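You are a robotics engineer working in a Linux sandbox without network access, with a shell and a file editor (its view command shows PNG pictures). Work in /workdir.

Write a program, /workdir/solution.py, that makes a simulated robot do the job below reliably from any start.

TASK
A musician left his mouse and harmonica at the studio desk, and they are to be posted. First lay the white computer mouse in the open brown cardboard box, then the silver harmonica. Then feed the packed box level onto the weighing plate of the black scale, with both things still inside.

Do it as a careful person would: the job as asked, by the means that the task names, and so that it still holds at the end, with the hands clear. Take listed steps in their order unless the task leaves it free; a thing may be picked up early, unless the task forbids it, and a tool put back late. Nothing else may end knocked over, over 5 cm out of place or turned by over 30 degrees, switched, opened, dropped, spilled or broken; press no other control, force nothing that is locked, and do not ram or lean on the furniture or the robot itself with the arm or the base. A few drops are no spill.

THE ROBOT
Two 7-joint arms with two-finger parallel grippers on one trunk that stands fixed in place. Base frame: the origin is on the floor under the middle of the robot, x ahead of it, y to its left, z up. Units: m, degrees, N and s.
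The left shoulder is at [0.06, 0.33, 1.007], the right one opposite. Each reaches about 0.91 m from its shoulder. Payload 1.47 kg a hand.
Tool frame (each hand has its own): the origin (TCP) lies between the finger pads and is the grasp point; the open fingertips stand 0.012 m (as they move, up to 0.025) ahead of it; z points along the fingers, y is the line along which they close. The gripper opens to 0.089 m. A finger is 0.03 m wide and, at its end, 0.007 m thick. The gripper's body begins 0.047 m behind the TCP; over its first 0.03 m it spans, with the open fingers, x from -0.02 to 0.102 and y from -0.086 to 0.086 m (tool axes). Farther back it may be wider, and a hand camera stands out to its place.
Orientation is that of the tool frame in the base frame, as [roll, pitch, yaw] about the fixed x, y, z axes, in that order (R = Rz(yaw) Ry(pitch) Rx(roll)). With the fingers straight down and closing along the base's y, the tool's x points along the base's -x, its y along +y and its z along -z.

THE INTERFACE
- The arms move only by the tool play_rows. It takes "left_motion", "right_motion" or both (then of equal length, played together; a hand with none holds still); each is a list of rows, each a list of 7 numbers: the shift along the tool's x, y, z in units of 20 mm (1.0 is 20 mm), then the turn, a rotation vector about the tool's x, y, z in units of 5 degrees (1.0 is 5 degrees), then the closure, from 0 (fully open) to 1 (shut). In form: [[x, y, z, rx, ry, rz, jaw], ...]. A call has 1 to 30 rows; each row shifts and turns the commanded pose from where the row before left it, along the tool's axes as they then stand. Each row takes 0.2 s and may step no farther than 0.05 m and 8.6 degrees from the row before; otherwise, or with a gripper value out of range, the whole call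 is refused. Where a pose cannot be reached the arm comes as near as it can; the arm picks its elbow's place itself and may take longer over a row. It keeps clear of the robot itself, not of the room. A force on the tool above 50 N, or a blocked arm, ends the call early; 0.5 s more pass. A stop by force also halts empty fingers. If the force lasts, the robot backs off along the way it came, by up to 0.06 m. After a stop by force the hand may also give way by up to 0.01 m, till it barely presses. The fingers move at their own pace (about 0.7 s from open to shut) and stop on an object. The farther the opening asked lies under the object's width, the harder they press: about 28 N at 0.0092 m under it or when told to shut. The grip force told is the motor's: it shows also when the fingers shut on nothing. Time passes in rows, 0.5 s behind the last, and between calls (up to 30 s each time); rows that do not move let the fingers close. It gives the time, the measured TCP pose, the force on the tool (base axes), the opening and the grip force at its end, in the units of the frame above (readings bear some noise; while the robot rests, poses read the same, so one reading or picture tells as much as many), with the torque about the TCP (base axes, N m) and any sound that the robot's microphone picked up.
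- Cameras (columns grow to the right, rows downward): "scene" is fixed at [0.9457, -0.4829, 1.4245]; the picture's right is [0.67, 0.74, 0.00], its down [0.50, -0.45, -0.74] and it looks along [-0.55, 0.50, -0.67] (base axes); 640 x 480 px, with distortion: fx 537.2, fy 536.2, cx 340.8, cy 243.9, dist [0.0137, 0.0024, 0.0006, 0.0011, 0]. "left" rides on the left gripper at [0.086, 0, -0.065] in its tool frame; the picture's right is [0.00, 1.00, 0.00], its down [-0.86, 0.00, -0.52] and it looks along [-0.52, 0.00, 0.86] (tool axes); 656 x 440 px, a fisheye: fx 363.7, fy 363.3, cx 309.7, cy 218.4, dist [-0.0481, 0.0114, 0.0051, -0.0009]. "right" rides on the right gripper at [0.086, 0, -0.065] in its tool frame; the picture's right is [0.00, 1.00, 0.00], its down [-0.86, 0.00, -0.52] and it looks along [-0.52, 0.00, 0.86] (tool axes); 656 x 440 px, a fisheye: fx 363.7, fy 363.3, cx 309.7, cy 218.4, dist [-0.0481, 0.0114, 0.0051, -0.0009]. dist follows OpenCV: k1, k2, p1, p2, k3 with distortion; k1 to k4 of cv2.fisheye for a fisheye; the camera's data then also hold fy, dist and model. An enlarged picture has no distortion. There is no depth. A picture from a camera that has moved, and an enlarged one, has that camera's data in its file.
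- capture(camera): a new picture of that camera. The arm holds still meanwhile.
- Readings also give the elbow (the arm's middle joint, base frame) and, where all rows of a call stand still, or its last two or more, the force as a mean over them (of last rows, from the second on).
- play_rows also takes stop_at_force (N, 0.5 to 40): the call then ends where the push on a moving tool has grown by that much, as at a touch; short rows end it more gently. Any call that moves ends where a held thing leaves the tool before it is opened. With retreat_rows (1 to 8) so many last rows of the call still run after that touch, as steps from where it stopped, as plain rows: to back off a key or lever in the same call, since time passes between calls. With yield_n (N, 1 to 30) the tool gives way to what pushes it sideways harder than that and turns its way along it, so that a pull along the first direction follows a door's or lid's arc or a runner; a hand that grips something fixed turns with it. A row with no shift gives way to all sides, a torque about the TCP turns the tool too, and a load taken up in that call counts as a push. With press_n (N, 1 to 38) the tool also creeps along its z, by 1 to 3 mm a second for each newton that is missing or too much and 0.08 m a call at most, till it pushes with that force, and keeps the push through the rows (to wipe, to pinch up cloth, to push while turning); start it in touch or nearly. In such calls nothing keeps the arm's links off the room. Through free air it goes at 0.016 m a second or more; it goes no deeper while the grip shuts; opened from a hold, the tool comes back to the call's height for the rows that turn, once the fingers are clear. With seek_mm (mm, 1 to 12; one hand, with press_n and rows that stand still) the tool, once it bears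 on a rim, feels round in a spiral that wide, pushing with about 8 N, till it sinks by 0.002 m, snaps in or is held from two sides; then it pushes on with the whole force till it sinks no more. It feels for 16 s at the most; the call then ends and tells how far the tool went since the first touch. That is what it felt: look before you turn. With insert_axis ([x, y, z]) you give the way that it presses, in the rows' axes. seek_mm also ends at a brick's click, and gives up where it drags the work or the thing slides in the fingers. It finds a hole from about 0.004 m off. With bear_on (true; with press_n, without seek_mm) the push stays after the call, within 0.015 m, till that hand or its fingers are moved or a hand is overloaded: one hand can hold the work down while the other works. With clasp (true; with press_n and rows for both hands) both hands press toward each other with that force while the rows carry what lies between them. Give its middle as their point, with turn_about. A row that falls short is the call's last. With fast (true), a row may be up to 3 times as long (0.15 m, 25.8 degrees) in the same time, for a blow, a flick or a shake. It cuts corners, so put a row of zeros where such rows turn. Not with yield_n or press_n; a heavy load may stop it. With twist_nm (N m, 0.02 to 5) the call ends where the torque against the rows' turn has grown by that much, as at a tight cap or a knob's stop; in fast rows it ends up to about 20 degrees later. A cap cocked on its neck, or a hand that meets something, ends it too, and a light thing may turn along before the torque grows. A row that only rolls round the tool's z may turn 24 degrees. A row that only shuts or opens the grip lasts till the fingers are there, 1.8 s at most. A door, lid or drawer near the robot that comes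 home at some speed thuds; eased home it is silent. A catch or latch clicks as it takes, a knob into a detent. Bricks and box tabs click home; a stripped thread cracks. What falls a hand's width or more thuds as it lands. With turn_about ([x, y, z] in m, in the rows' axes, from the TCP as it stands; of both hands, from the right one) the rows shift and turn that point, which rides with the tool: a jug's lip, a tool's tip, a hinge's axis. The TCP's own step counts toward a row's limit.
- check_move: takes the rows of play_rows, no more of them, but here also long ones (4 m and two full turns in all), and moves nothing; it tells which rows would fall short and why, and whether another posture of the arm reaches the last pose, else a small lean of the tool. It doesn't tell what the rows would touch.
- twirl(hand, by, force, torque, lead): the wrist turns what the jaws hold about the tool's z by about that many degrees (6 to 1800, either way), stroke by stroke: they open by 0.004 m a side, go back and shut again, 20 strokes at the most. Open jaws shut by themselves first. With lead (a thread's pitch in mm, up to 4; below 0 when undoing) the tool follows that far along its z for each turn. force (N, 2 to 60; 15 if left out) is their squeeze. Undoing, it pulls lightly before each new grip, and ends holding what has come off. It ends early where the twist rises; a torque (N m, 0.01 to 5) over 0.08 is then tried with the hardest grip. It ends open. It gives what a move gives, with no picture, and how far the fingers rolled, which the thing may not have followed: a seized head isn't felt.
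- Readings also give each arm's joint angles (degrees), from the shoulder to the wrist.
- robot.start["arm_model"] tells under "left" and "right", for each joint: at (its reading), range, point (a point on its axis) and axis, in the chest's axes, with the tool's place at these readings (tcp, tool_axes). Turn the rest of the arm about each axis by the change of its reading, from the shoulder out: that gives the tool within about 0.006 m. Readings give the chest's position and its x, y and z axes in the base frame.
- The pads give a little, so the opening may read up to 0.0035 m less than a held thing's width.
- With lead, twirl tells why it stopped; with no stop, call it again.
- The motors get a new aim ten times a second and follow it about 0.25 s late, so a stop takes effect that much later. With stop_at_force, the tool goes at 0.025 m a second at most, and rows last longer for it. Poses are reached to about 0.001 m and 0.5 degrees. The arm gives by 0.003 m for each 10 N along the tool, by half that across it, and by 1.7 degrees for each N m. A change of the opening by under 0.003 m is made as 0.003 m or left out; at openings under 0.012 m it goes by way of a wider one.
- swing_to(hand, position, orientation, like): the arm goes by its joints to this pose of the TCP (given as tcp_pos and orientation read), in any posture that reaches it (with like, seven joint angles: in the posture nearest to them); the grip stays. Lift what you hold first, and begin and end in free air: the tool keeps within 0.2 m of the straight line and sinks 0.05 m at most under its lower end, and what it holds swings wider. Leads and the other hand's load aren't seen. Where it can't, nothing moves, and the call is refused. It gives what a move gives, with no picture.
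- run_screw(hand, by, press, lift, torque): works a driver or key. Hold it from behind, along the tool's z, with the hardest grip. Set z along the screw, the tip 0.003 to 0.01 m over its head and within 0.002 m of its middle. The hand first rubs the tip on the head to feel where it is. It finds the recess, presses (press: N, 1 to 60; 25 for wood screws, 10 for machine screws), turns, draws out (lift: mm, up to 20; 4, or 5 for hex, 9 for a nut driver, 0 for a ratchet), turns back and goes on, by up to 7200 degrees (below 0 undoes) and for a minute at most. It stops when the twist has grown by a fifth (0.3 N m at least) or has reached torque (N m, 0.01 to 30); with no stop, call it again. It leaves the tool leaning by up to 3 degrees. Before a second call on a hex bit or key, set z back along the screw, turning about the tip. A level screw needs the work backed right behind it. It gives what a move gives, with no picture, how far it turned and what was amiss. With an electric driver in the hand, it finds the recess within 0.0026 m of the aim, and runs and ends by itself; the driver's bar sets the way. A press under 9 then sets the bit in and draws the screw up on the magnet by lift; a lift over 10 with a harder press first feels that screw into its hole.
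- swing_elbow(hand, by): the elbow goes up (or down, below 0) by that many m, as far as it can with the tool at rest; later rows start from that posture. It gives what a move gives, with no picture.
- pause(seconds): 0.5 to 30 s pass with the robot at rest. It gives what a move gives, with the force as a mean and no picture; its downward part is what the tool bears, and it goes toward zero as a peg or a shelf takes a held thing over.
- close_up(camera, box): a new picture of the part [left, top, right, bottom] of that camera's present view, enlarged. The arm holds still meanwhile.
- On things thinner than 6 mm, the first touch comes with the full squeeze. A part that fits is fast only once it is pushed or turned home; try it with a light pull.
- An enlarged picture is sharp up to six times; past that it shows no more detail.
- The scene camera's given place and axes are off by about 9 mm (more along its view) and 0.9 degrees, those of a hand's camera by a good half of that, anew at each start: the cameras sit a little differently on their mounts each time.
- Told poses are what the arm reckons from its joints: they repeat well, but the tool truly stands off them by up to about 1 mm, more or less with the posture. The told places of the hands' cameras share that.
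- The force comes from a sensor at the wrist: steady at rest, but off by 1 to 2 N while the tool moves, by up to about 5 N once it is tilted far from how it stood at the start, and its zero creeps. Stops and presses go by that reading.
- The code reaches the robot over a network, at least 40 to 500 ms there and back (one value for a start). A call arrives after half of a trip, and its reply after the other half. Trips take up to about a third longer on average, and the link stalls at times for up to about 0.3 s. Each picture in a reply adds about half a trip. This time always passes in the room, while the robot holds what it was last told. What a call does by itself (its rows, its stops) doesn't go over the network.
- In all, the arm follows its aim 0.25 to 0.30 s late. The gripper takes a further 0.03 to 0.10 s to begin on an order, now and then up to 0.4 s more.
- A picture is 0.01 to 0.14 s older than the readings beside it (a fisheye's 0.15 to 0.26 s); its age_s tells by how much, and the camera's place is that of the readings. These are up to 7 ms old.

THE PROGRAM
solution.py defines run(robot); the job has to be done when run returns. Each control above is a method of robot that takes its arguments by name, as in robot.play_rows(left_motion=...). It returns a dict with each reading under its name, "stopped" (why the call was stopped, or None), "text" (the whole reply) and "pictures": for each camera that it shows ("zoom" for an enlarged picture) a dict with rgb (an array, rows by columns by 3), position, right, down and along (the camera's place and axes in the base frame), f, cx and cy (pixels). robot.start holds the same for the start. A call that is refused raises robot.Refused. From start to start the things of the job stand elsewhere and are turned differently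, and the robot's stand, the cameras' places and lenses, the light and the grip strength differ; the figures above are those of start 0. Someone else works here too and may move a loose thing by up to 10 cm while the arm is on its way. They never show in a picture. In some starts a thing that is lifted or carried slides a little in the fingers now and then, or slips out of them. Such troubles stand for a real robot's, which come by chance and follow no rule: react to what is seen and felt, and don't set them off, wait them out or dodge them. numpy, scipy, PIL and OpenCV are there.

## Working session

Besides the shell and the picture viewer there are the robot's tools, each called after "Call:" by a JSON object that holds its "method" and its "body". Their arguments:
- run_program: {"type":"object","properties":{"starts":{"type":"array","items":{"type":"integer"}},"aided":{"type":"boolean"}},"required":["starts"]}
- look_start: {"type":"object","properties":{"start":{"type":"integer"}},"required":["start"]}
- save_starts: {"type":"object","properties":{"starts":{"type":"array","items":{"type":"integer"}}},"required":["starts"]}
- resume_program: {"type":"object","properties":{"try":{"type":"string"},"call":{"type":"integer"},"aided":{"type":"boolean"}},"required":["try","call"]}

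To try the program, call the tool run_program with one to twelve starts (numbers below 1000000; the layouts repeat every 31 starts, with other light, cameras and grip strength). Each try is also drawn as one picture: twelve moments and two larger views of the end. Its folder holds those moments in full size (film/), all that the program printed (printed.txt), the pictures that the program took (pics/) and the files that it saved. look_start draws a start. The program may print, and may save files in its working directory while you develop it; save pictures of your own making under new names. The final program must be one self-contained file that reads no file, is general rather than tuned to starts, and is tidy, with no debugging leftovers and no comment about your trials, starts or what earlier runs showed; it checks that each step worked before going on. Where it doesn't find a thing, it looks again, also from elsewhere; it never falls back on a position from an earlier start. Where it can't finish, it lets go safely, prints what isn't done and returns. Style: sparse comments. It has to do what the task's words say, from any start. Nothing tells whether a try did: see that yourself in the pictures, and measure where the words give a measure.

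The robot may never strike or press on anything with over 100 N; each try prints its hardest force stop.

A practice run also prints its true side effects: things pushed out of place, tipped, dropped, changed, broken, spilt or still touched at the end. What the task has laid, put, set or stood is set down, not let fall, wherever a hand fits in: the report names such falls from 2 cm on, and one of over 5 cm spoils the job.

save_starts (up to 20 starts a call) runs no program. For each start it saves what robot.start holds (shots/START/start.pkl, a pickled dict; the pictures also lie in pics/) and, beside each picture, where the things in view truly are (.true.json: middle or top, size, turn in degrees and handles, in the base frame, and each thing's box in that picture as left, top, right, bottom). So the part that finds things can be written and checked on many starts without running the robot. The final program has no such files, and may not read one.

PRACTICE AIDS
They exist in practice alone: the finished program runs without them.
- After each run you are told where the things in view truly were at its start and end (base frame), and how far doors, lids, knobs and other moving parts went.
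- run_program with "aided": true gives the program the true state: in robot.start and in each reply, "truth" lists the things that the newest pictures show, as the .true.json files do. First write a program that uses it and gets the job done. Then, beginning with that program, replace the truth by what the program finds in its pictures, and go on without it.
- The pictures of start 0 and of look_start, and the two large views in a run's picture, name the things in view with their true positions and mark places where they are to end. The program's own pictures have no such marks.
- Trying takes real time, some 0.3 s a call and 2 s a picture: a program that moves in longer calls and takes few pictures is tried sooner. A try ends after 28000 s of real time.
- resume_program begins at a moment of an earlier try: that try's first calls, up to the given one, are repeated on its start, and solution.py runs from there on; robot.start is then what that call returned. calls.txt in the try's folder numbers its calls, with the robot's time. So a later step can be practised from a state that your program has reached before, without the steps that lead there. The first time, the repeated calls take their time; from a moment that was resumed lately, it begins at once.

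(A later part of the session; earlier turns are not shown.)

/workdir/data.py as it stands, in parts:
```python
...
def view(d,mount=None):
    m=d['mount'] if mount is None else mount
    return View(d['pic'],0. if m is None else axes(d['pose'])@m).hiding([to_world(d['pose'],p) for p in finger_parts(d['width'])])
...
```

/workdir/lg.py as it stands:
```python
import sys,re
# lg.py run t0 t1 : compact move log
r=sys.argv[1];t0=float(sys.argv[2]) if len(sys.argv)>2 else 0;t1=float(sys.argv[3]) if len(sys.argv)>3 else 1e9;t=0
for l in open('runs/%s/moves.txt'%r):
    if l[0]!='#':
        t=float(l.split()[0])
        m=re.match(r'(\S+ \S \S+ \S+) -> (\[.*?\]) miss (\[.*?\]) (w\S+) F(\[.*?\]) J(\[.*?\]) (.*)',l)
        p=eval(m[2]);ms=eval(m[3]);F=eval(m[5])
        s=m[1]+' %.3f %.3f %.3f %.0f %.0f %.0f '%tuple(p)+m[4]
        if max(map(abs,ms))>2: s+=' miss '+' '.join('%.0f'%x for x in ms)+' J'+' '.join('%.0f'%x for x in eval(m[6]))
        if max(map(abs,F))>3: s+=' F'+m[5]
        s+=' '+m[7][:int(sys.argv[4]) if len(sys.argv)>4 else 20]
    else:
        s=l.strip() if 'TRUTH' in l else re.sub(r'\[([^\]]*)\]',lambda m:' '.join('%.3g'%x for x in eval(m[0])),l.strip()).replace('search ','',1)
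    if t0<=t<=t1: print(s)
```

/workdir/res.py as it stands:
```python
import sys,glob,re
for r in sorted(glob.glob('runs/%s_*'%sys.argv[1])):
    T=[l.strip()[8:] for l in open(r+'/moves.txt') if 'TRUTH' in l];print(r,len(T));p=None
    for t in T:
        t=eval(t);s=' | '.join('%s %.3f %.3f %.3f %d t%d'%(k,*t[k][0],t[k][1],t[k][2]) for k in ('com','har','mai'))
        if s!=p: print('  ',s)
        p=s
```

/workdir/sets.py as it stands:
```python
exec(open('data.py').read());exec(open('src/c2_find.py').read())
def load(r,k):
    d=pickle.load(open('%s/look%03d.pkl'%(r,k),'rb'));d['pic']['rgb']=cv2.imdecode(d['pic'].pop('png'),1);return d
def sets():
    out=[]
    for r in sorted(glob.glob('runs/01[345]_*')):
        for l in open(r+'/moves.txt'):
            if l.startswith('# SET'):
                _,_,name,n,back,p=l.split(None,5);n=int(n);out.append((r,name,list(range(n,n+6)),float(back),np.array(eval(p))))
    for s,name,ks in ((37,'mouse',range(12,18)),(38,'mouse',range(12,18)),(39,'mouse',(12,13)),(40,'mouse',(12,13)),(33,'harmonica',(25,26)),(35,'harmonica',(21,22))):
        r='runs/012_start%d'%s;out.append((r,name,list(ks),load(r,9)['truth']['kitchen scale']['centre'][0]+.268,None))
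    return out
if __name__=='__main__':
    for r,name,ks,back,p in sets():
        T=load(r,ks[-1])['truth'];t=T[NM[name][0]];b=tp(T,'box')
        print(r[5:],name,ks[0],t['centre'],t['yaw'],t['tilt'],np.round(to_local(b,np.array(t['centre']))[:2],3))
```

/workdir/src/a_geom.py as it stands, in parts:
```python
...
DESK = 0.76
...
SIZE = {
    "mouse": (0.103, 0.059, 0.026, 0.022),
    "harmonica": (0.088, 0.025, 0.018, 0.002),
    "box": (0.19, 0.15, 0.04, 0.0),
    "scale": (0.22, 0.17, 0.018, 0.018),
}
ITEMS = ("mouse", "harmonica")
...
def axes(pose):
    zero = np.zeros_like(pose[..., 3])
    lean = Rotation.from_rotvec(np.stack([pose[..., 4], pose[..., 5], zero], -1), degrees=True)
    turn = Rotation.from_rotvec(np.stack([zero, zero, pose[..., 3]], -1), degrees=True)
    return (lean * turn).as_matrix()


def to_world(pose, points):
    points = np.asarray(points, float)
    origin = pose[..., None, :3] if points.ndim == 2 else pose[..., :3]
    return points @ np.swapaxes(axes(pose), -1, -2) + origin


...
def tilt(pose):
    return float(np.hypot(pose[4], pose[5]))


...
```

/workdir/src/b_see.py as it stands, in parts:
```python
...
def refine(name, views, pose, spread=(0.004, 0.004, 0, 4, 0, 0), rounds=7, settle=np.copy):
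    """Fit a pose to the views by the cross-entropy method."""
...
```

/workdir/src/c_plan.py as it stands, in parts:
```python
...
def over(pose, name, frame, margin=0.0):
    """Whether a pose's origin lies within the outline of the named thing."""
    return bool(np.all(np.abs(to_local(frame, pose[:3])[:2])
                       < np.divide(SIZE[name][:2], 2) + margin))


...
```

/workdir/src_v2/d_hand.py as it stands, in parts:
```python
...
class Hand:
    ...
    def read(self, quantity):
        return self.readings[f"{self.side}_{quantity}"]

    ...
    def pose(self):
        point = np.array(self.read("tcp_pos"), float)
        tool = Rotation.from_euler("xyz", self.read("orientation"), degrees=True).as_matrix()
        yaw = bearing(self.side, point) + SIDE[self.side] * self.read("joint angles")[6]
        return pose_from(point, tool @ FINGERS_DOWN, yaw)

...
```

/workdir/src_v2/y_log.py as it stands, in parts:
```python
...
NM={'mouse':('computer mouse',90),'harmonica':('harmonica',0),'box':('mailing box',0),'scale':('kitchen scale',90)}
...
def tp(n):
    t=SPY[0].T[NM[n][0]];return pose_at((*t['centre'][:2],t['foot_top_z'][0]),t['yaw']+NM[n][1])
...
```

Call:
{"method": "run_program", "body": {"starts": [37,38,39,40,36,41,42,44], "aided": true}}

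```text
start 37: the program ran to its end; ended at 503 s after 254 calls; force stops 0; side effects: none; picture: runs/014_start37/film.png
truly, at the start (base frame, m): computer mouse middle [0.565, 0.225, 0.776], turned -78.0 degrees; mailing box top [0.525, 0.001, 0.763], turned -88.0 degrees; harmonica middle [0.745, -0.145, 0.769], turned -107.0 degrees; mailing box middle [0.525, 0.001, 0.78], turned -88.0 degrees; kitchen scale pan top [0.568, -0.3, 0.778], turned -90.0 degrees; kitchen scale tare button middle [0.464, -0.355, 0.779], slid to -0.0 (shut 0.0, open 0.002); kitchen scale middle [0.55, -0.3, 0.769], turned -90.0 degrees; round mouse pad middle [0.587, 0.235, 0.761], turned -90.0 degrees; first red patch lead plug middle [0.71, -0.373, 0.766], turned -1.0 degrees; small video monitor middle [0.717, 0.102, 0.838], turned -92.0 degrees; first blue patch lead plug middle [0.78, -0.383, 0.766], turned -1.0 degrees; computer power button middle [0.814, -0.156, 0.844], slid to -0.0 (shut 0.0, open 0.003); red patch lead middle [0.73, -0.54, 0.764]; computer record button middle [0.814, -0.156, 0.797], slid to -0.0 (shut 0.0, open 0.003)
truly, at the end (base frame, m): computer mouse middle [0.542, 0.132, 0.775], turned -73.0 degrees; mailing box top [0.525, -0.002, 0.763], turned -88.0 degrees; harmonica middle [0.745, -0.145, 0.769], turned -107.0 degrees; mailing box middle [0.525, -0.002, 0.78], turned -88.0 degrees; kitchen scale pan top [0.568, -0.3, 0.778], turned -90.0 degrees; small video monitor middle [0.717, 0.102, 0.838], turned -92.0 degrees; round mouse pad middle [0.587, 0.235, 0.761], turned -90.0 degrees; kitchen scale tare button middle [0.464, -0.355, 0.779], slid to -0.0 (shut 0.0, open 0.002); modeller power button middle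 [0.814, 0.342, 0.799], slid to -0.0 (shut 0.0, open 0.003); kitchen scale middle [0.55, -0.3, 0.769], turned -90.0 degrees; modeller level knob middle [0.809, 0.381, 0.789], turned to 135.0 degrees (shut 0.0, open 270.0); pen cup middle [0.95, 0.065, 0.94], turned -90.0 degrees; computer power button middle [0.814, -0.156, 0.844], slid to -0.0 (shut 0.0, open 0.003); modeller treble knob middle [0.809, 0.413, 0.789], turned to 135.0 degrees (shut 0.0, open 270.0); computer record button middle [0.814, -0.156, 0.797], slid to -0.0 (shut 0.0, open 0.003)
truly, parts that move: kitchen scale tare button slides from 0 (shut) to 2 (open) mm: -0 at the start, -0 to -0 on the way, -0 at the end; computer power button slides from 0 (shut) to 3 (open) mm: -0 at the start, -0 to -0 on the way, -0 at the end; computer record button slides from 0 (shut) to 3 (open) mm: -0 at the start, -0 to -0 on the way, -0 at the end; modeller power button slides from 0 (shut) to 3 (open) mm: -0 at the start, -0 to -0 on the way, -0 at the end; modeller level knob turns from 0 (shut) to 270 (open) degrees: 135 at the start, 135 to 135 on the way, 135 at the end; modeller treble knob turns from 0 (shut) to 270 (open) degrees: 135 at the start, 135 to 135 on the way, 135 at the end; modeller bass knob turns from 0 (shut) to 270 (open) degrees: 135 at the start, 135 to 135 on the way, 135 at the end; modeller store button slides from 0 (shut) to 3 (open) mm: -0 at the start, -0 to -0 on the way, -0 at the end
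DROP mouse 0.027
Looking again: test drop.
Not done: lay the mouse in the box; lay the harmonica in the box; set the packed box on the scale
cpu 66 looks 57

start 38: the program ran to its end; ended at 344 s after 169 calls; force stops 0; side effects: none; picture: runs/014_start38/film.png
truly, at the start (base frame, m): computer mouse middle [0.515, 0.225, 0.776], turned -78.0 degrees; mailing box top [0.465, 0.009, 0.763], turned 123.0 degrees; harmonica middle [0.687, -0.208, 0.769], turned 63.0 degrees; mailing box middle [0.465, 0.009, 0.78], turned 123.0 degrees; kitchen scale pan top [0.518, -0.3, 0.778], turned -90.0 degrees; round mouse pad middle [0.537, 0.235, 0.761], turned -90.0 degrees; small video monitor middle [0.667, 0.102, 0.838], turned -92.0 degrees; kitchen scale tare button middle [0.414, -0.355, 0.779], slid to -0.0 (shut 0.0, open 0.002); kitchen scale middle [0.5, -0.3, 0.769], turned -90.0 degrees; computer power button middle [0.764, -0.156, 0.844], slid to -0.0 (shut 0.0, open 0.003); first red patch lead plug middle [0.66, -0.373, 0.766], turned -1.0 degrees; computer record button middle [0.764, -0.156, 0.797], slid to -0.0 (shut 0.0, open 0.003); modeller level knob middle [0.759, 0.381, 0.789], turned to 135.0 degrees (shut 0.0, open 270.0)
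truly, at the end (base frame, m): computer mouse middle [0.514, -0.272, 0.794], turned -86.0 degrees; mailing box top [0.514, -0.297, 0.781], turned 90.0 degrees; harmonica middle [0.512, -0.348, 0.79], turned 180.0 degrees; mailing box middle [0.514, -0.297, 0.798], turned 90.0 degrees; kitchen scale pan top [0.518, -0.3, 0.778], turned -90.0 degrees; small video monitor middle [0.667, 0.102, 0.838], turned -92.0 degrees; computer power button middle [0.764, -0.156, 0.844], slid to -0.0 (shut 0.0, open 0.003); computer record button middle [0.764, -0.156, 0.797], slid to -0.0 (shut 0.0, open 0.003); kitchen scale middle [0.5, -0.3, 0.769], turned -90.0 degrees; pen cup middle [0.9, 0.065, 0.94], turned -90.0 degrees; right monitor speaker middle [0.941, -0.125, 1.092], turned -104.0 degrees; round mouse pad middle [0.537, 0.235, 0.761], turned -90.0 degrees; kitchen scale tare button middle [0.414, -0.355, 0.779], slid to -0.0 (shut 0.0, open 0.002)
truly, parts that move: kitchen scale tare button slides from 0 (shut) to 2 (open) mm: -0 at the start, -0 to -0 on the way, -0 at the end; computer power button slides from 0 (shut) to 3 (open) mm: -0 at the start, -0 to -0 on the way, -0 at the end; computer record button slides from 0 (shut) to 3 (open) mm: -0 at the start, -0 to -0 on the way, -0 at the end; modeller level knob turns from 0 (shut) to 270 (open) degrees: 135 at the start, 135 to 135 on the way, 135 at the end; modeller power button slides from 0 (shut) to 3 (open) mm: -0 at the start, -0 to -0 on the way, -0 at the end; modeller treble knob turns from 0 (shut) to 270 (open) degrees: 135 at the start, 135 to 135 on the way, 135 at the end; modeller bass knob turns from 0 (shut) to 270 (open) degrees: 135 at the start, 135 to 135 on the way, 135 at the end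; modeller store button slides from 0 (shut) to 3 (open) mm: -0 at the start, -0 to -0 on the way, -0 at the end
DROP mouse 0.015
Looking again: test drop.
Looking again: the harmonica does not seem to be between the fingers.
DROP harmonica 0.015
Looking again: test drop.
DROP box 0.013
Looking again: test drop.
Done.
cpu 42 looks 45

start 39: the program ran to its end; ended at 360 s after 140 calls; force stops 0; side effects: none; picture: runs/014_start39/film.png
truly, at the start (base frame, m): computer mouse middle [0.565, 0.225, 0.776], turned -78.0 degrees; mailing box top [0.528, -0.074, 0.763], turned -34.0 degrees; harmonica middle [0.736, -0.274, 0.769], turned -178.0 degrees; mailing box middle [0.528, -0.074, 0.78], turned -34.0 degrees; kitchen scale pan top [0.568, -0.3, 0.778], turned -90.0 degrees; kitchen scale tare button middle [0.464, -0.355, 0.779], slid to -0.0 (shut 0.0, open 0.002); round mouse pad middle [0.587, 0.235, 0.761], turned -90.0 degrees; kitchen scale middle [0.55, -0.3, 0.769], turned -90.0 degrees; small video monitor middle [0.717, 0.102, 0.838], turned -92.0 degrees
truly, at the end (base frame, m): computer mouse middle [0.58, -0.245, 0.794], turned -87.0 degrees; mailing box top [0.567, -0.304, 0.781], turned -90.0 degrees; harmonica middle [0.566, -0.362, 0.79], turned 172.0 degrees; mailing box middle [0.567, -0.304, 0.798], turned -90.0 degrees; kitchen scale pan top [0.568, -0.3, 0.778], turned -90.0 degrees; round mouse pad middle [0.587, 0.235, 0.761], turned -90.0 degrees; kitchen scale middle [0.55, -0.3, 0.769], turned -90.0 degrees; small video monitor middle [0.717, 0.102, 0.838], turned -92.0 degrees; kitchen scale tare button middle [0.464, -0.355, 0.779], slid to -0.0 (shut 0.0, open 0.002); computer power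 button middle [0.814, -0.156, 0.844], slid to -0.0 (shut 0.0, open 0.003)
truly, parts that move: kitchen scale tare button slides from 0 (shut) to 2 (open) mm: -0 at the start, -0 to -0 on the way, -0 at the end; computer power button slides from 0 (shut) to 3 (open) mm: -0 at the start, -0 to -0 on the way, -0 at the end; modeller power button slides from 0 (shut) to 3 (open) mm: -0 at the start, -0 to -0 on the way, -0 at the end; modeller level knob turns from 0 (shut) to 270 (open) degrees: 135 at the start, 135 to 135 on the way, 135 at the end; modeller treble knob turns from 0 (shut) to 270 (open) degrees: 135 at the start, 135 to 135 on the way, 135 at the end; modeller bass knob turns from 0 (shut) to 270 (open) degrees: 135 at the start, 135 to 135 on the way, 135 at the end; modeller store button slides from 0 (shut) to 3 (open) mm: -0 at the start, -0 to -0 on the way, -0 at the end; modeller drive knob turns from 0 (shut) to 270 (open) degrees: 135 at the start, 135 to 135 on the way, 135 at the end
DROP mouse -0.009
Looking again: test drop.
Looking again: the harmonica does not seem to be between the fingers.
DROP harmonica -0.034
Looking again: test drop.
Looking again: the fingers met something on the way to the harmonica.
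DROP box 0.050
Looking again: test drop.
Done.
cpu 37 looks 37

start 40: the program ran to its end; ended at 365 s after 163 calls; force stops 0; side effects: none; picture: runs/014_start40/film.png
truly, at the start (base frame, m): computer mouse middle [0.515, 0.175, 0.776], turned -78.0 degrees; mailing box top [0.463, -0.045, 0.763], turned -43.0 degrees; harmonica middle [0.681, -0.167, 0.769], turned 135.0 degrees; mailing box middle [0.463, -0.045, 0.78], turned -43.0 degrees; kitchen scale pan top [0.518, -0.35, 0.778], turned -90.0 degrees; round mouse pad middle [0.537, 0.185, 0.761], turned -90.0 degrees; small video monitor middle [0.667, 0.052, 0.838], turned -92.0 degrees; kitchen scale tare button middle [0.414, -0.405, 0.779], slid to -0.0 (shut 0.0, open 0.002); kitchen scale middle [0.5, -0.35, 0.769], turned -90.0 degrees; modeller level knob middle [0.759, 0.331, 0.789], turned to 135.0 degrees (shut 0.0, open 270.0)
truly, at the end (base frame, m): computer mouse middle [0.516, -0.313, 0.794], turned -90.0 degrees; mailing box top [0.513, -0.344, 0.781], turned -91.0 degrees; harmonica middle [0.487, -0.415, 0.79], turned 4.0 degrees; mailing box middle [0.513, -0.344, 0.798], turned -91.0 degrees; kitchen scale pan top [0.518, -0.35, 0.778], turned -90.0 degrees; round mouse pad middle [0.537, 0.185, 0.761], turned -90.0 degrees; kitchen scale middle [0.5, -0.35, 0.769], turned -90.0 degrees; small video monitor middle [0.667, 0.052, 0.838], turned -92.0 degrees; kitchen scale tare button middle [0.414, -0.405, 0.779], slid to -0.0 (shut 0.0, open 0.002); computer power button middle [0.764, -0.206, 0.844], slid to -0.0 (shut 0.0, open 0.003); curved screen middle [0.895, 0.407, 1.101], turned -90.0 degrees
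truly, parts that move: kitchen scale tare button slides from 0 (shut) to 2 (open) mm: -0 at the start, -0 to -0 on the way, -0 at the end; modeller level knob turns from 0 (shut) to 270 (open) degrees: 135 at the start, 135 to 135 on the way, 135 at the end; computer power button slides from 0 (shut) to 3 (open) mm: -0 at the start, -0 to -0 on the way, -0 at the end; modeller power button slides from 0 (shut) to 3 (open) mm: -0 at the start, -0 to -0 on the way, -0 at the end; modeller treble knob turns from 0 (shut) to 270 (open) degrees: 135 at the start, 135 to 135 on the way, 135 at the end; modeller bass knob turns from 0 (shut) to 270 (open) degrees: 135 at the start, 135 to 135 on the way, 135 at the end; modeller store button slides from 0 (shut) to 3 (open) mm: -0 at the start, -0 to -0 on the way, -0 at the end; modeller drive knob turns from 0 (shut) to 270 (open) degrees: 135 at the start, 135 to 135 on the way, 135 at the end
DROP mouse 0.026
Looking again: test drop.
DROP harmonica -0.009
Looking again: test drop.
Looking again: the harmonica does not seem to be between the fingers.
Looking again: the harmonica slipped out of the fingers.
Looking again: the box slipped out of the fingers.
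Done.
cpu 36 looks 43

start 36: the program ran to its end; ended at 366 s after 178 calls; force stops 0; side effects: none; picture: runs/014_start36/film.png
truly, at the start (base frame, m): computer mouse middle [0.515, 0.225, 0.776], turned -78.0 degrees; mailing box top [0.474, -0.044, 0.763], turned -64.0 degrees; harmonica middle [0.701, -0.121, 0.769], turned 6.0 degrees; mailing box middle [0.474, -0.044, 0.78], turned -64.0 degrees; kitchen scale pan top [0.518, -0.3, 0.778], turned -90.0 degrees; small video monitor middle [0.667, 0.102, 0.838], turned -92.0 degrees; round mouse pad middle [0.537, 0.235, 0.761], turned -90.0 degrees; kitchen scale tare button middle [0.414, -0.355, 0.779], slid to -0.0 (shut 0.0, open 0.002); kitchen scale middle [0.5, -0.3, 0.769], turned -90.0 degrees; first red patch lead plug middle [0.66, -0.373, 0.766], turned -1.0 degrees
truly, at the end (base frame, m): computer mouse middle [0.525, -0.275, 0.793], turned 89.0 degrees; mailing box top [0.519, -0.304, 0.781], turned -90.0 degrees; harmonica middle [0.519, -0.344, 0.79], turned 179.0 degrees; mailing box middle [0.519, -0.304, 0.798], turned -90.0 degrees; kitchen scale pan top [0.518, -0.3, 0.778], turned -90.0 degrees; round mouse pad middle [0.537, 0.235, 0.761], turned -90.0 degrees; kitchen scale middle [0.5, -0.3, 0.769], turned -90.0 degrees; small video monitor middle [0.667, 0.102, 0.838], turned -92.0 degrees; kitchen scale tare button middle [0.414, -0.355, 0.779], slid to -0.0 (shut 0.0, open 0.002); computer power button middle [0.764, -0.156, 0.844], slid to -0.0 (shut 0.0, open 0.003)
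truly, parts that move: kitchen scale tare button slides from 0 (shut) to 2 (open) mm: -0 at the start, -0 to -0 on the way, -0 at the end; computer power button slides from 0 (shut) to 3 (open) mm: -0 at the start, -0 to -0 on the way, -0 at the end; modeller power button slides from 0 (shut) to 3 (open) mm: -0 at the start, -0 to -0 on the way, -0 at the end; modeller level knob turns from 0 (shut) to 270 (open) degrees: 135 at the start, 135 to 135 on the way, 135 at the end; modeller treble knob turns from 0 (shut) to 270 (open) degrees: 135 at the start, 135 to 135 on the way, 135 at the end; modeller bass knob turns from 0 (shut) to 270 (open) degrees: 135 at the start, 135 to 135 on the way, 135 at the end; modeller store button slides from 0 (shut) to 3 (open) mm: -0 at the start, -0 to -0 on the way, -0 at the end; modeller drive knob turns from 0 (shut) to 270 (open) degrees: 135 at the start, 135 to 135 on the way, 135 at the end
DROP mouse -0.015
Looking again: test drop.
Looking again: the harmonica does not seem to be between the fingers.
Looking again: the harmonica slipped out of the fingers.
Looking again: the box slipped out of the fingers.
Done.
cpu 40 looks 47

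start 41: the program ran to its end; ended at 219 s after 117 calls; force stops 0; side effects: none; picture: runs/014_start41/film.png
truly, at the start (base frame, m): computer mouse middle [0.515, 0.225, 0.776], turned -78.0 degrees; mailing box top [0.499, 0.008, 0.763], turned -96.0 degrees; harmonica middle [0.672, -0.237, 0.769], turned -18.0 degrees; mailing box middle [0.499, 0.008, 0.78], turned -96.0 degrees; kitchen scale pan top [0.518, -0.3, 0.778], turned -90.0 degrees; kitchen scale middle [0.5, -0.3, 0.769], turned -90.0 degrees; kitchen scale tare button middle [0.414, -0.355, 0.779], slid to -0.0 (shut 0.0, open 0.002); small video monitor middle [0.667, 0.102, 0.838], turned -92.0 degrees; round mouse pad middle [0.537, 0.235, 0.761], turned -90.0 degrees; computer power button middle [0.764, -0.156, 0.844], slid to -0.0 (shut 0.0, open 0.003); first red patch lead plug middle [0.66, -0.373, 0.766], turned -1.0 degrees; computer record button middle [0.764, -0.156, 0.797], slid to -0.0 (shut 0.0, open 0.003)
truly, at the end (base frame, m): computer mouse middle [0.501, -0.268, 0.794], turned -92.0 degrees; mailing box top [0.519, -0.297, 0.781], turned -89.0 degrees; harmonica middle [0.532, -0.355, 0.79], turned 1.0 degrees; mailing box middle [0.519, -0.297, 0.798], turned -89.0 degrees; kitchen scale pan top [0.518, -0.3, 0.778], turned -90.0 degrees; small video monitor middle [0.667, 0.102, 0.838], turned -92.0 degrees; computer power button middle [0.764, -0.156, 0.844], slid to -0.0 (shut 0.0, open 0.003); computer record button middle [0.764, -0.156, 0.797], slid to -0.0 (shut 0.0, open 0.003); kitchen scale middle [0.5, -0.3, 0.769], turned -90.0 degrees; pen cup middle [0.9, 0.065, 0.94], turned -90.0 degrees; right monitor speaker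 middle [0.941, -0.125, 1.092], turned -104.0 degrees; round mouse pad middle [0.537, 0.235, 0.761], turned -90.0 degrees; kitchen scale tare button middle [0.414, -0.355, 0.779], slid to -0.0 (shut 0.0, open 0.002)
truly, parts that move: kitchen scale tare button slides from 0 (shut) to 2 (open) mm: -0 at the start, -0 to -0 on the way, -0 at the end; computer power button slides from 0 (shut) to 3 (open) mm: -0 at the start, -0 to -0 on the way, -0 at the end; computer record button slides from 0 (shut) to 3 (open) mm: -0 at the start, -0 to -0 on the way, -0 at the end; modeller level knob turns from 0 (shut) to 270 (open) degrees: 135 at the start, 135 to 135 on the way, 135 at the end; modeller treble knob turns from 0 (shut) to 270 (open) degrees: 135 at the start, 135 to 135 on the way, 135 at the end; modeller bass knob turns from 0 (shut) to 270 (open) degrees: 135 at the start, 135 to 135 on the way, 135 at the end; modeller store button slides from 0 (shut) to 3 (open) mm: -0 at the start, -0 to -0 on the way, -0 at the end; modeller drive knob turns from 0 (shut) to 270 (open) degrees: 135 at the start, 135 to 135 on the way, 135 at the end
Looking again: the mouse slipped out of the fingers.
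DROP harmonica -0.034
Looking again: test drop.
DROP box 0.060
Looking again: test drop.
Done.
cpu 28 looks 33

start 42: the program ran to its end; ended at 276 s after 130 calls; force stops 0; side effects: none; picture: runs/014_start42/film.png
truly, at the start (base frame, m): computer mouse middle [0.565, 0.225, 0.776], turned -78.0 degrees; mailing box top [0.534, -0.071, 0.763], turned 153.0 degrees; harmonica middle [0.728, -0.279, 0.769], turned -173.0 degrees; mailing box middle [0.534, -0.071, 0.78], turned 153.0 degrees; kitchen scale pan top [0.568, -0.3, 0.778], turned -90.0 degrees; computer keyboard middle [0.588, 0.562, 0.765], turned -87.0 degrees; kitchen scale tare button middle [0.464, -0.355, 0.779], slid to -0.0 (shut 0.0, open 0.002); kitchen scale middle [0.55, -0.3, 0.769], turned -90.0 degrees; modeller preset dial middle [0.809, 0.559, 0.833], turned to 0.0 degrees (shut 0.0, open 160.0); modeller store button middle [0.814, 0.492, 0.839], slid to -0.0 (shut 0.0, open 0.003); first red patch lead plug middle [0.71, -0.373, 0.766], turned -1.0 degrees; modeller drive knob middle [0.809, 0.477, 0.789], turned to 135.0 degrees (shut 0.0, open 270.0); modeller bass knob middle [0.809, 0.445, 0.789], turned to 135.0 degrees (shut 0.0, open 270.0); modeller treble knob middle [0.809, 0.413, 0.789], turned to 135.0 degrees (shut 0.0, open 270.0); first blue patch lead plug middle [0.78, -0.383, 0.766], turned -1.0 degrees; curved screen middle [0.945, 0.457, 1.101], turned -90.0 degrees
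truly, at the end (base frame, m): computer mouse middle [0.56, -0.274, 0.794], turned -84.0 degrees; mailing box top [0.564, -0.301, 0.781], turned 91.0 degrees; harmonica middle [0.549, -0.371, 0.79], turned 168.0 degrees; mailing box middle [0.564, -0.301, 0.798], turned 91.0 degrees; kitchen scale pan top [0.568, -0.3, 0.778], turned -90.0 degrees; round mouse pad middle [0.587, 0.235, 0.761], turned -90.0 degrees; kitchen scale middle [0.55, -0.3, 0.769], turned -90.0 degrees; small video monitor middle [0.717, 0.102, 0.838], turned -92.0 degrees; kitchen scale tare button middle [0.464, -0.355, 0.779], slid to -0.0 (shut 0.0, open 0.002); computer power button middle [0.814, -0.156, 0.844], slid to -0.0 (shut 0.0, open 0.003)
truly, parts that move: kitchen scale tare button slides from 0 (shut) to 2 (open) mm: -0 at the start, -0 to -0 on the way, -0 at the end; modeller preset dial turns from 0 (shut) to 160 (open) degrees: 0 at the start, 0 to 0 on the way, 0 at the end; modeller store button slides from 0 (shut) to 3 (open) mm: -0 at the start, -0 to -0 on the way, -0 at the end; modeller drive knob turns from 0 (shut) to 270 (open) degrees: 135 at the start, 135 to 135 on the way, 135 at the end; modeller bass knob turns from 0 (shut) to 270 (open) degrees: 135 at the start, 135 to 135 on the way, 135 at the end; modeller treble knob turns from 0 (shut) to 270 (open) degrees: 135 at the start, 135 to 135 on the way, 135 at the end; computer power button slides from 0 (shut) to 3 (open) mm: -0 at the start, -0 to -0 on the way, -0 at the end; modeller power button slides from 0 (shut) to 3 (open) mm: -0 at the start, -0 to -0 on the way, -0 at the end
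DROP mouse 0.026
Looking again: test drop.
Looking again: the harmonica does not seem to be between the fingers.
DROP harmonica -0.019
Looking again: test drop.
DROP box 0.078
Looking again: test drop.
Done.
cpu 27 looks 36

start 44: the program ran to its end; ended at 420 s after 180 calls; force stops 0; side effects: none; picture: runs/014_start44/film.png
truly, at the start (base frame, m): computer mouse middle [0.565, 0.225, 0.776], turned -78.0 degrees; mailing box top [0.498, -0.002, 0.763], turned 74.0 degrees; harmonica middle [0.735, -0.154, 0.769], turned 77.0 degrees; mailing box middle [0.498, -0.002, 0.78], turned 74.0 degrees; kitchen scale pan top [0.568, -0.3, 0.778], turned -90.0 degrees; round mouse pad middle [0.587, 0.235, 0.761], turned -90.0 degrees; small video monitor middle [0.717, 0.102, 0.838], turned -92.0 degrees; kitchen scale tare button middle [0.464, -0.355, 0.779], slid to -0.0 (shut 0.0, open 0.002); kitchen scale middle [0.55, -0.3, 0.769], turned -90.0 degrees
truly, at the end (base frame, m): computer mouse middle [0.569, -0.257, 0.793], turned 87.0 degrees; mailing box top [0.564, -0.299, 0.781], turned 89.0 degrees; harmonica middle [0.566, -0.341, 0.79], turned -179.0 degrees; mailing box middle [0.564, -0.299, 0.798], turned 89.0 degrees; kitchen scale pan top [0.568, -0.3, 0.778], turned -90.0 degrees; round mouse pad middle [0.587, 0.235, 0.761], turned -90.0 degrees; kitchen scale middle [0.55, -0.3, 0.769], turned -90.0 degrees; small video monitor middle [0.717, 0.102, 0.838], turned -92.0 degrees; kitchen scale tare button middle [0.464, -0.355, 0.779], slid to -0.0 (shut 0.0, open 0.002); computer power button middle [0.814, -0.156, 0.844], slid to -0.0 (shut 0.0, open 0.003)
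truly, parts that move: kitchen scale tare button slides from 0 (shut) to 2 (open) mm: -0 at the start, -0 to -0 on the way, -0 at the end; computer power button slides from 0 (shut) to 3 (open) mm: -0 at the start, -0 to -0 on the way, -0 at the end; modeller level knob turns from 0 (shut) to 270 (open) degrees: 135 at the start, 135 to 135 on the way, 135 at the end; modeller treble knob turns from 0 (shut) to 270 (open) degrees: 135 at the start, 135 to 135 on the way, 135 at the end; modeller bass knob turns from 0 (shut) to 270 (open) degrees: 135 at the start, 135 to 135 on the way, 135 at the end; modeller store button slides from 0 (shut) to 3 (open) mm: -0 at the start, -0 to -0 on the way, -0 at the end; modeller drive knob turns from 0 (shut) to 270 (open) degrees: 135 at the start, 135 to 135 on the way, 135 at the end; modeller preset dial turns from 0 (shut) to 160 (open) degrees: 0 at the start, 0 to 0 on the way, 0 at the end
DROP mouse 0.000
Looking again: test drop.
Looking again: the harmonica slipped out of the fingers.
Looking again: the harmonica does not seem to be between the fingers.
Looking again: the fingers met something on the way to the harmonica.
DROP box 0.069
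Looking again: test drop.
Done.
cpu 44 looks 47
```

```bash
cd /workdir && python3 res.py 014 | grep -E "^runs|t[1-9]" | cut -c1-120 | head -50; python3 lg.py 014_start37 45 170 30| grep -v -E "travel|scale|box s|harmon" | cut -c1-150
```

```text
runs/014_start36 10
   com 0.470 0.012 0.792 -16 t86 | har 0.701 -0.121 0.769 6 t0 | mai 0.474 -0.044 0.780 -64 t0
   com 0.473 0.006 0.791 118 t98 | har 0.701 -0.121 0.769 6 t0 | mai 0.474 -0.044 0.780 -64 t0
   com 0.483 -0.014 0.775 120 t175 | har 0.701 -0.121 0.769 6 t0 | mai 0.474 -0.044 0.780 -64 t0
   com 0.465 -0.015 0.775 115 t175 | har 0.701 -0.121 0.769 6 t0 | mai 0.474 -0.043 0.780 -64 t0
   com 0.465 -0.015 0.775 115 t175 | har 0.687 -0.125 0.769 -7 t0 | mai 0.474 -0.043 0.780 -64 t0
   com 0.465 -0.015 0.775 115 t175 | har 0.491 -0.080 0.772 -155 t0 | mai 0.474 -0.043 0.780 -64 t0
   com 0.466 -0.015 0.775 116 t175 | har 0.492 -0.078 0.772 -155 t0 | mai 0.474 -0.042 0.780 -64 t0
   com 0.525 -0.275 0.793 89 t175 | har 0.519 -0.344 0.790 179 t0 | mai 0.519 -0.304 0.798 -90 t0
runs/014_start37 16
   com 0.542 0.132 0.775 -73 t3 | har 0.745 -0.145 0.769 -107 t0 | mai 0.525 -0.002 0.780 -88 t0
runs/014_start38 9
   com 0.496 -0.173 0.788 -75 t8 | har 0.507 -0.248 0.795 -170 t8 | mai 0.500 -0.196 0.795 101 t8
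runs/014_start39 8
   com 0.527 -0.114 0.783 -55 t6 | har 0.578 -0.220 0.791 -156 t6 | mai 0.548 -0.169 0.793 -58 t6
runs/014_start40 9
   com 0.498 0.091 0.793 -74 t26 | har 0.681 -0.167 0.769 135 t0 | mai 0.463 -0.045 0.780 -43 t0
   com 0.444 -0.027 0.776 -42 t0 | har 0.491 -0.123 0.792 62 t28 | mai 0.463 -0.046 0.780 -42 t0
   com 0.452 -0.067 0.776 -25 t0 | har 0.534 -0.141 0.790 71 t25 | mai 0.477 -0.081 0.780 -24 t0
runs/014_start41 6
   com 0.491 -0.128 0.784 -95 t7 | har 0.518 -0.215 0.790 -2 t7 | mai 0.510 -0.154 0.791 -93 t7
runs/014_start42 7
   com 0.515 -0.123 0.786 -37 t5 | har 0.578 -0.198 0.788 -146 t5 | mai 0.537 -0.139 0.791 137 t5
runs/014_start44 10
   com 0.519 0.146 0.774 90 t173 | har 0.735 -0.154 0.769 77 t0 | mai 0.498 -0.002 0.780 74 t0
   com 0.509 0.023 0.775 73 t175 | har 0.735 -0.154 0.769 77 t0 | mai 0.498 -0.002 0.780 74 t0
   com 0.509 0.023 0.775 73 t175 | har 0.732 -0.150 0.769 81 t0 | mai 0.498 -0.002 0.780 74 t0
   com 0.509 0.023 0.775 73 t175 | har 0.766 -0.225 0.769 81 t0 | mai 0.498 -0.002 0.780 74 t0
   com 0.509 0.023 0.775 73 t175 | har 0.728 -0.209 0.769 89 t0 | mai 0.498 -0.002 0.780 74 t0
   com 0.509 0.023 0.775 73 t175 | har 0.488 -0.043 0.772 163 t0 | mai 0.498 -0.002 0.780 74 t0
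   com 0.539 -0.104 0.782 78 t178 | har 0.523 -0.186 0.787 172 t6 | mai 0.528 -0.142 0.791 80 t6
   com 0.569 -0.257 0.793 87 t175 | har 0.566 -0.341 0.790 -179 t0 | mai 0.564 -0.299 0.798 89 t0
46.6 l rise n5 0.538 0.124 0.980 6 1 -12 w0.0777 
53.7 l look_from n1 0.489 0.180 1.120 -180 0 0 w0.0884 
# mouse search_desk look 13 0.542 0.127 0.76 16.1 0 0 q0.98 seen1.00 ERR 0 -5 1 -1
# TRUTH {'com': ([0.542, 0.132, 0.775], -73.0, 3), 'har': ([0.745, -0.145, 0.769], -107.0, 0), 'mai': ([0.525, -0.002, 0.78], -88.0, 0)}
65.6 l close_in n1 0.548 0.098 0.980 -166 -0 -0 w0.0400 
66.6 l close_in n2 0.550 0.097 0.922 -166 0 0 w0.0397 
68.2 l nudge n1 0.549 0.097 0.922 -166 0 0 w0.0000 
69.4 l nudge n2 0.556 0.082 0.861 -166 0 -0 w0.0000 
71.9 l nudge n9 0.555 0.081 0.832 -166 -0 0 w0.0000 
75.6 l nudge n15 0.542 0.135 0.831 -166 -0 0 w0.0000 
77.2 l rise n5 0.542 0.135 0.980 -166 0 0 w0.0000 
80.8 l look_from n1 0.486 0.179 1.121 -180 -0 0 w0.0887 
# mouse search_desk look 16 0.542 0.127 0.76 15.4 0 0 q0.98 seen1.00 ERR 0 -5 1 -2
# TRUTH {'com': ([0.542, 0.132, 0.775], -73.0, 3), 'har': ([0.745, -0.145, 0.769], -107.0, 0), 'mai': ([0.525, -0.002, 0.78], -88.0, 0)}
96.8 l close_in n1 0.548 0.096 0.981 13 -0 -0 w0.0403 
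97.8 l close_in n2 0.548 0.096 0.921 13 0 0 w0.0403 
99.4 l nudge n1 0.548 0.096 0.921 13 0 0 w0.0000 
100.5 l nudge n2 0.563 0.086 0.862 13 0 0 w0.0000 
102.9 l nudge n9 0.562 0.086 0.830 13 0 0 w0.0000 
106.6 l nudge n15 0.550 0.140 0.832 13 0 0 w0.0000 
108.3 l rise n5 0.549 0.142 0.980 13 -0 -0 w0.0000 
115.8 l look_from n1 0.487 0.179 1.121 -180 0 -0 w0.0887 
# mouse search_desk look 19 0.542 0.127 0.76 15.9 0 0 q0.98 seen1.00 ERR 0 -5 1 -1
# TRUTH {'com': ([0.542, 0.132, 0.775], -73.0, 3), 'har': ([0.745, -0.145, 0.769], -107.0, 0), 'mai': ([0.525, -0.002, 0.78], -88.0, 0)}
132.0 l close_in n1 0.548 0.096 0.980 13 -0 0 w0.0400 
133.1 l close_in n2 0.547 0.096 0.921 13 0 0 w0.0400 
134.6 l nudge n1 0.547 0.096 0.921 13 0 0 w0.0000 
135.8 l nudge n2 0.563 0.086 0.861 13 0 -0 w0.0000 
138.3 l nudge n9 0.562 0.086 0.832 13 0 -0 w0.0000 
142.0 l nudge n15 0.551 0.140 0.830 13 0 -0 w0.0000 
143.7 l rise n5 0.551 0.140 0.980 13 0 0 w0.0000 
151.4 l look_from n1 0.487 0.180 1.120 -180 0 0 w0.0887 
# mouse search_desk look 22 0.542 0.127 0.76 17.8 0 0 q0.98 seen1.00 ERR 0 -5 1 1
# TRUTH {'com': ([0.542, 0.132, 0.775], -73.0, 3), 'har': ([0.745, -0.145, 0.769], -107.0, 0), 'mai': ([0.525, -0.002, 0.78], -88.0, 0)}
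163.6 l close_in n1 0.550 0.096 0.980 -167 -0 0 w0.0400 
164.7 l close_in n2 0.549 0.096 0.921 -167 0 -0 w0.0400 
166.2 l nudge n1 0.548 0.097 0.921 -167 0 -0 w0.0000 
167.3 l nudge n2 0.557 0.081 0.861 -167 0 0 w0.0000 
169.8 l nudge n9 0.556 0.082 0.830 -167 -0 0 w0.0000 
```

```bash
cd /workdir && cat > t24.py <<'E'
__name__='x';exec(open('sets.py').read())
# free-fit height/tilt statistics on flat and perched items over all surveys
import itertools
runs=sorted(glob.glob('runs/010_*')+glob.glob('runs/014_*'))[int(sys.argv[1])::2];out=[]
for r in runs:
    n=len(glob.glob(r+'/look*.pkl'));ds=[load(r,k) for k in range(8,n)];seen=set()
    for a,b in zip(ds,ds[1:]):
        if a['tags'][0]!='look_from' or b['tags'][0]!='look_from' or a['side']==b['side'] or abs(b['pose'][2]-1.12)>.01 or abs(a['pose'][2]-1.12)>.01: continue
        vs=[view(a),view(b)]
        for name in ITEMS:
            t=b['truth'][NM[name][0]];key=(name,*np.round(t['centre'],2))
            if key in seen or NM[name][0] not in a['fresh']|b['fresh']: continue
            seen.add(key);c=np.array(t['centre']);p=tp(b['truth'],name);p[2]=c[2]-SIZE[name][2]/2
            f=refine(name,vs,p,(0.012,0.012,0.012,10,25,25),12);j=refine(name,vs,p)
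            out.append((r,name,t['tilt'],f.quality,j.quality,(to_world(f.pose,(0,0,SIZE[name][2]/2))-c)[2]*1e3,tilt(f.pose)))
pickle.dump(out,open('o%s.pkl'%sys.argv[1],'wb'))
E
python3 t24.py 0 & python3 t24.py 1; wait; python3 - <<'E'
import pickle,numpy as np
o=pickle.load(open('/workdir/o0.pkl','rb'))+pickle.load(open('/workdir/o1.pkl','rb'))
for n in('mouse','harmonica'):
    x=np.array([a[2:] for a in o if a[1]==n and (a[2]<9 or a[2]>170) and a[3]>.65]);print(n,len(x),'dz',np.percentile(x[:,3],[0,5,50,95,100]).round(),'tilt',np.percentile(x[:,4],[50,90,100]).round())
for a in o:
    if a[5]>9 and a[3]>.65 or 9<a[2]<170: print(a[0][5:],a[1],a[2],np.round(a[3:],2))
E
```

```text
mouse 77 dz [-7. -5.  4. 11. 15.] tilt [ 6. 13. 18.]
harmonica 79 dz [-22.  -7.   3.  16.  23.] tilt [16. 31. 42.]
010_start31 harmonica 0 [ 0.76  0.61  9.83 27.04]
010_start43 harmonica 90 [ 3.000e-01  2.000e-02 -1.800e-01  3.932e+01]
010_start43 harmonica 90 [5.000e-01 5.000e-02 4.700e+00 7.594e+01]
010_start49 harmonica 130 [  0.69   0.63 -18.72  20.76]
010_start49 harmonica 133 [ 0.83  0.64 17.61 34.21]
010_start54 harmonica 0 [ 0.95  0.88 16.81 23.54]
010_start59 mouse 0 [0.99 0.87 9.15 5.57]
010_start59 harmonica 0 [ 0.99  0.91 12.07 36.5 ]
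014_start36 mouse 86 [ 0.78  0.36 -0.   78.06]
014_start36 harmonica 0 [ 0.98  0.82 15.53 40.48]
014_start38 mouse 0 [0.9  0.8  9.09 1.08]
014_start38 harmonica 0 [ 0.85  0.73 12.6  32.95]
014_start40 mouse 26 [ 0.93  0.67  4.88 21.87]
014_start40 harmonica 28 [ 0.91  0.67 -0.43 22.07]
014_start40 harmonica 25 [ 0.9   0.73 -0.68 22.62]
014_start40 harmonica 0 [ 0.79  0.76 11.74 26.67]
014_start40 mouse 0 [0.97 0.95 9.41 8.57]
014_start40 harmonica 0 [ 0.94  0.84 22.96  7.44]
014_start42 harmonica 0 [ 0.79  0.65 13.9  26.34]
014_start42 harmonica 5 [ 0.79  0.61 10.42 24.48]
014_start42 mouse 0 [0.96 0.9  9.02 6.62]
014_start42 harmonica 0 [ 0.96  0.79 12.14 40.94]
010_start32 harmonica 0 [ 0.98  0.87 20.65 39.58]
010_start57 mouse 8 [ 0.99  0.91  9.32 17.66]
010_start57 mouse 0 [ 0.99  0.97 14.89 14.01]
010_start60 mouse 0 [ 0.99  0.97 13.82  6.71]
010_start60 harmonica 0 [ 0.95  0.85 12.62 40.51]
014_start37 mouse 0 [ 0.93  0.81 10.11  0.98]
014_start37 harmonica 0 [ 0.95  0.67 11.19 14.54]
014_start37 mouse 3 [ 0.97  0.8  12.44  9.71]
014_start39 mouse 0 [ 0.99  0.7  14.65 16.32]
014_start39 harmonica 0 [ 0.96  0.84 13.5  28.66]
014_start41 harmonica 0 [ 0.97  0.76 23.03 41.92]
014_start44 harmonica 0 [ 0.96  0.83 12.45 24.59]
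```

```bash
cd /workdir && cat > t24.py <<'E'
__name__='x';exec(open('sets.py').read())
runs=sorted(glob.glob('runs/010_*')+glob.glob('runs/01[34]_*'))[int(sys.argv[1])::2];out=[]
for r in runs:
    n=len(glob.glob(r+'/look*.pkl'));ds=[load(r,k) for k in range(8,n)];seen=set()
    for a,b in zip(ds,ds[1:]):
        if a['tags'][0]!='look_from' or b['tags'][0]!='look_from' or a['side']==b['side'] or abs(b['pose'][2]-1.12)>.01 or abs(a['pose'][2]-1.12)>.01: continue
        if b['truth']['mailing box']['tilt']>2: continue
        vs=[view(a),view(b)];B=tp(b['truth'],'box');qs=[]
        for v in vs:
            s=refine('box',[v],B,(.006,.006,0,2,0,0));qs.append(s.quality);v.position=v.position+B[:3]-s.pose[:3]
        for name in ITEMS:
            t=b['truth'][NM[name][0]];key=(name,*np.round(t['centre'],2))
            if key in seen or NM[name][0] not in a['fresh']|b['fresh']: continue
            seen.add(key);c=np.array(t['centre']);p=tp(b['truth'],name);p[2]=c[2]-SIZE[name][2]/2
            if not over(p,'box',B,.06): continue
            f=refine(name,vs,p,(0.012,0.012,0.012,10,25,25),12);p[2]=B[2]+.003 if over(p,'box',B) else DESK;j=refine(name,vs,p,(.008,.008,0,4,0,0))
            out.append((r,name,t['tilt'],f.quality,j.quality,(f.pose[2]-p[2])*1e3,tilt(f.pose),np.degrees(np.arcsin(abs(axes(f.pose)[2,0]))),min(qs),(c[2]-p[2]-SIZE[name][2]/2)*1e3))
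pickle.dump(out,open('o%s.pkl'%sys.argv[1],'wb'))
E
python3 t24.py 0 & python3 t24.py 1; wait; cat > t25.py <<'E'
import pickle,numpy as np
np.set_printoptions(suppress=True)
o=pickle.load(open('/workdir/o0.pkl','rb'))+pickle.load(open('/workdir/o1.pkl','rb'))
for n in('mouse','harmonica'):
    x=np.array([a[2:] for a in o if a[1]==n and a[-1]<7 and a[3]>.65]);print(n,len(x),'dz',np.percentile(x[:,3],[0,5,50,95,100]).round(),'tilt',np.percentile(x[:,4],[50,90,100]).round(),'pitch',np.percentile(x[:,5],[50,90,100]).round(),'gain',np.percentile(x[:,1]-x[:,2],[50,90,100]).round(2))
for a in sorted(o,key=lambda a:a[-1]):
    if a[5]>8 and a[3]>.65 or a[-1]>=7: print(a[0][5:],a[1][0],a[2],'q%.2f flat%.2f dz%.0f tilt%.0f pitch%.0f boxq%.2f truedz%.0f'%a[3:])
E
python3 t25.py
```

```text
mouse 52 dz [-0.  1.  3.  9. 13.] tilt [ 8. 12. 19.] pitch [2. 5. 9.] gain [0.   0.02 0.25]
harmonica 41 dz [-2. -1.  2. 22. 27.] tilt [13. 34. 48.] pitch [ 7. 21. 31.] gain [0.09 0.16 0.27]
010_start59 h 0 q0.99 flat0.92 dz15 tilt36 pitch22 boxq0.82 truedz0
014_start36 h 0 q0.98 flat0.85 dz27 tilt20 pitch6 boxq0.77 truedz0
014_start38 h 0 q0.85 flat0.73 dz22 tilt34 pitch16 boxq0.85 truedz0
014_start40 h 0 q0.94 flat0.84 dz26 tilt9 pitch7 boxq0.53 truedz0
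014_start42 h 0 q0.95 flat0.79 dz14 tilt33 pitch25 boxq0.90 truedz0
010_start32 h 0 q0.97 flat0.88 dz21 tilt30 pitch28 boxq0.82 truedz0
010_start60 h 0 q0.95 flat0.85 dz14 tilt34 pitch19 boxq0.56 truedz0
014_start39 h 0 q0.96 flat0.84 dz20 tilt37 pitch31 boxq0.58 truedz0
014_start41 h 0 q0.96 flat0.75 dz15 tilt26 pitch19 boxq0.79 truedz0
014_start44 h 0 q0.96 flat0.83 dz19 tilt27 pitch21 boxq0.78 truedz0
010_start57 m 0 q0.99 flat0.98 dz13 tilt19 pitch1 boxq0.73 truedz0
010_start60 m 0 q0.99 flat0.99 dz9 tilt9 pitch1 boxq0.56 truedz0
014_start39 m 0 q0.99 flat0.73 dz12 tilt16 pitch2 boxq0.58 truedz0
014_start38 m 0 q0.92 flat0.86 dz8 tilt7 pitch1 boxq0.75 truedz3
010_start49 h 133 q0.83 flat0.56 dz22 tilt48 pitch15 boxq0.64 truedz6
014_start36 m 86 q0.85 flat0.23 dz36 tilt74 pitch24 boxq0.84 truedz16
014_start40 h 25 q0.92 flat0.77 dz15 tilt22 pitch22 boxq0.74 truedz18
013_start4 m 28 q0.99 flat0.66 dz20 tilt20 pitch20 boxq0.72 truedz19
013_start18 m 29 q0.99 flat0.64 dz24 tilt22 pitch22 boxq0.52 truedz19
014_start40 h 28 q0.96 flat0.72 dz19 tilt23 pitch22 boxq0.75 truedz20
014_start40 m 26 q0.93 flat0.57 dz23 tilt21 pitch21 boxq0.78 truedz20
013_start7 h 29 q0.91 flat0.24 dz21 tilt23 pitch23 boxq0.73 truedz21
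013_start1 h 32 q0.94 flat0.62 dz23 tilt29 pitch29 boxq0.53 truedz22
013_start14 m 34 q0.99 flat0.58 dz23 tilt27 pitch27 boxq0.54 truedz22
013_start2 h 9 q0.72 flat0.37 dz29 tilt16 pitch16 boxq0.78 truedz33
013_start1 m 0 q0.99 flat0.44 dz37 tilt11 pitch6 boxq0.59 truedz37
```

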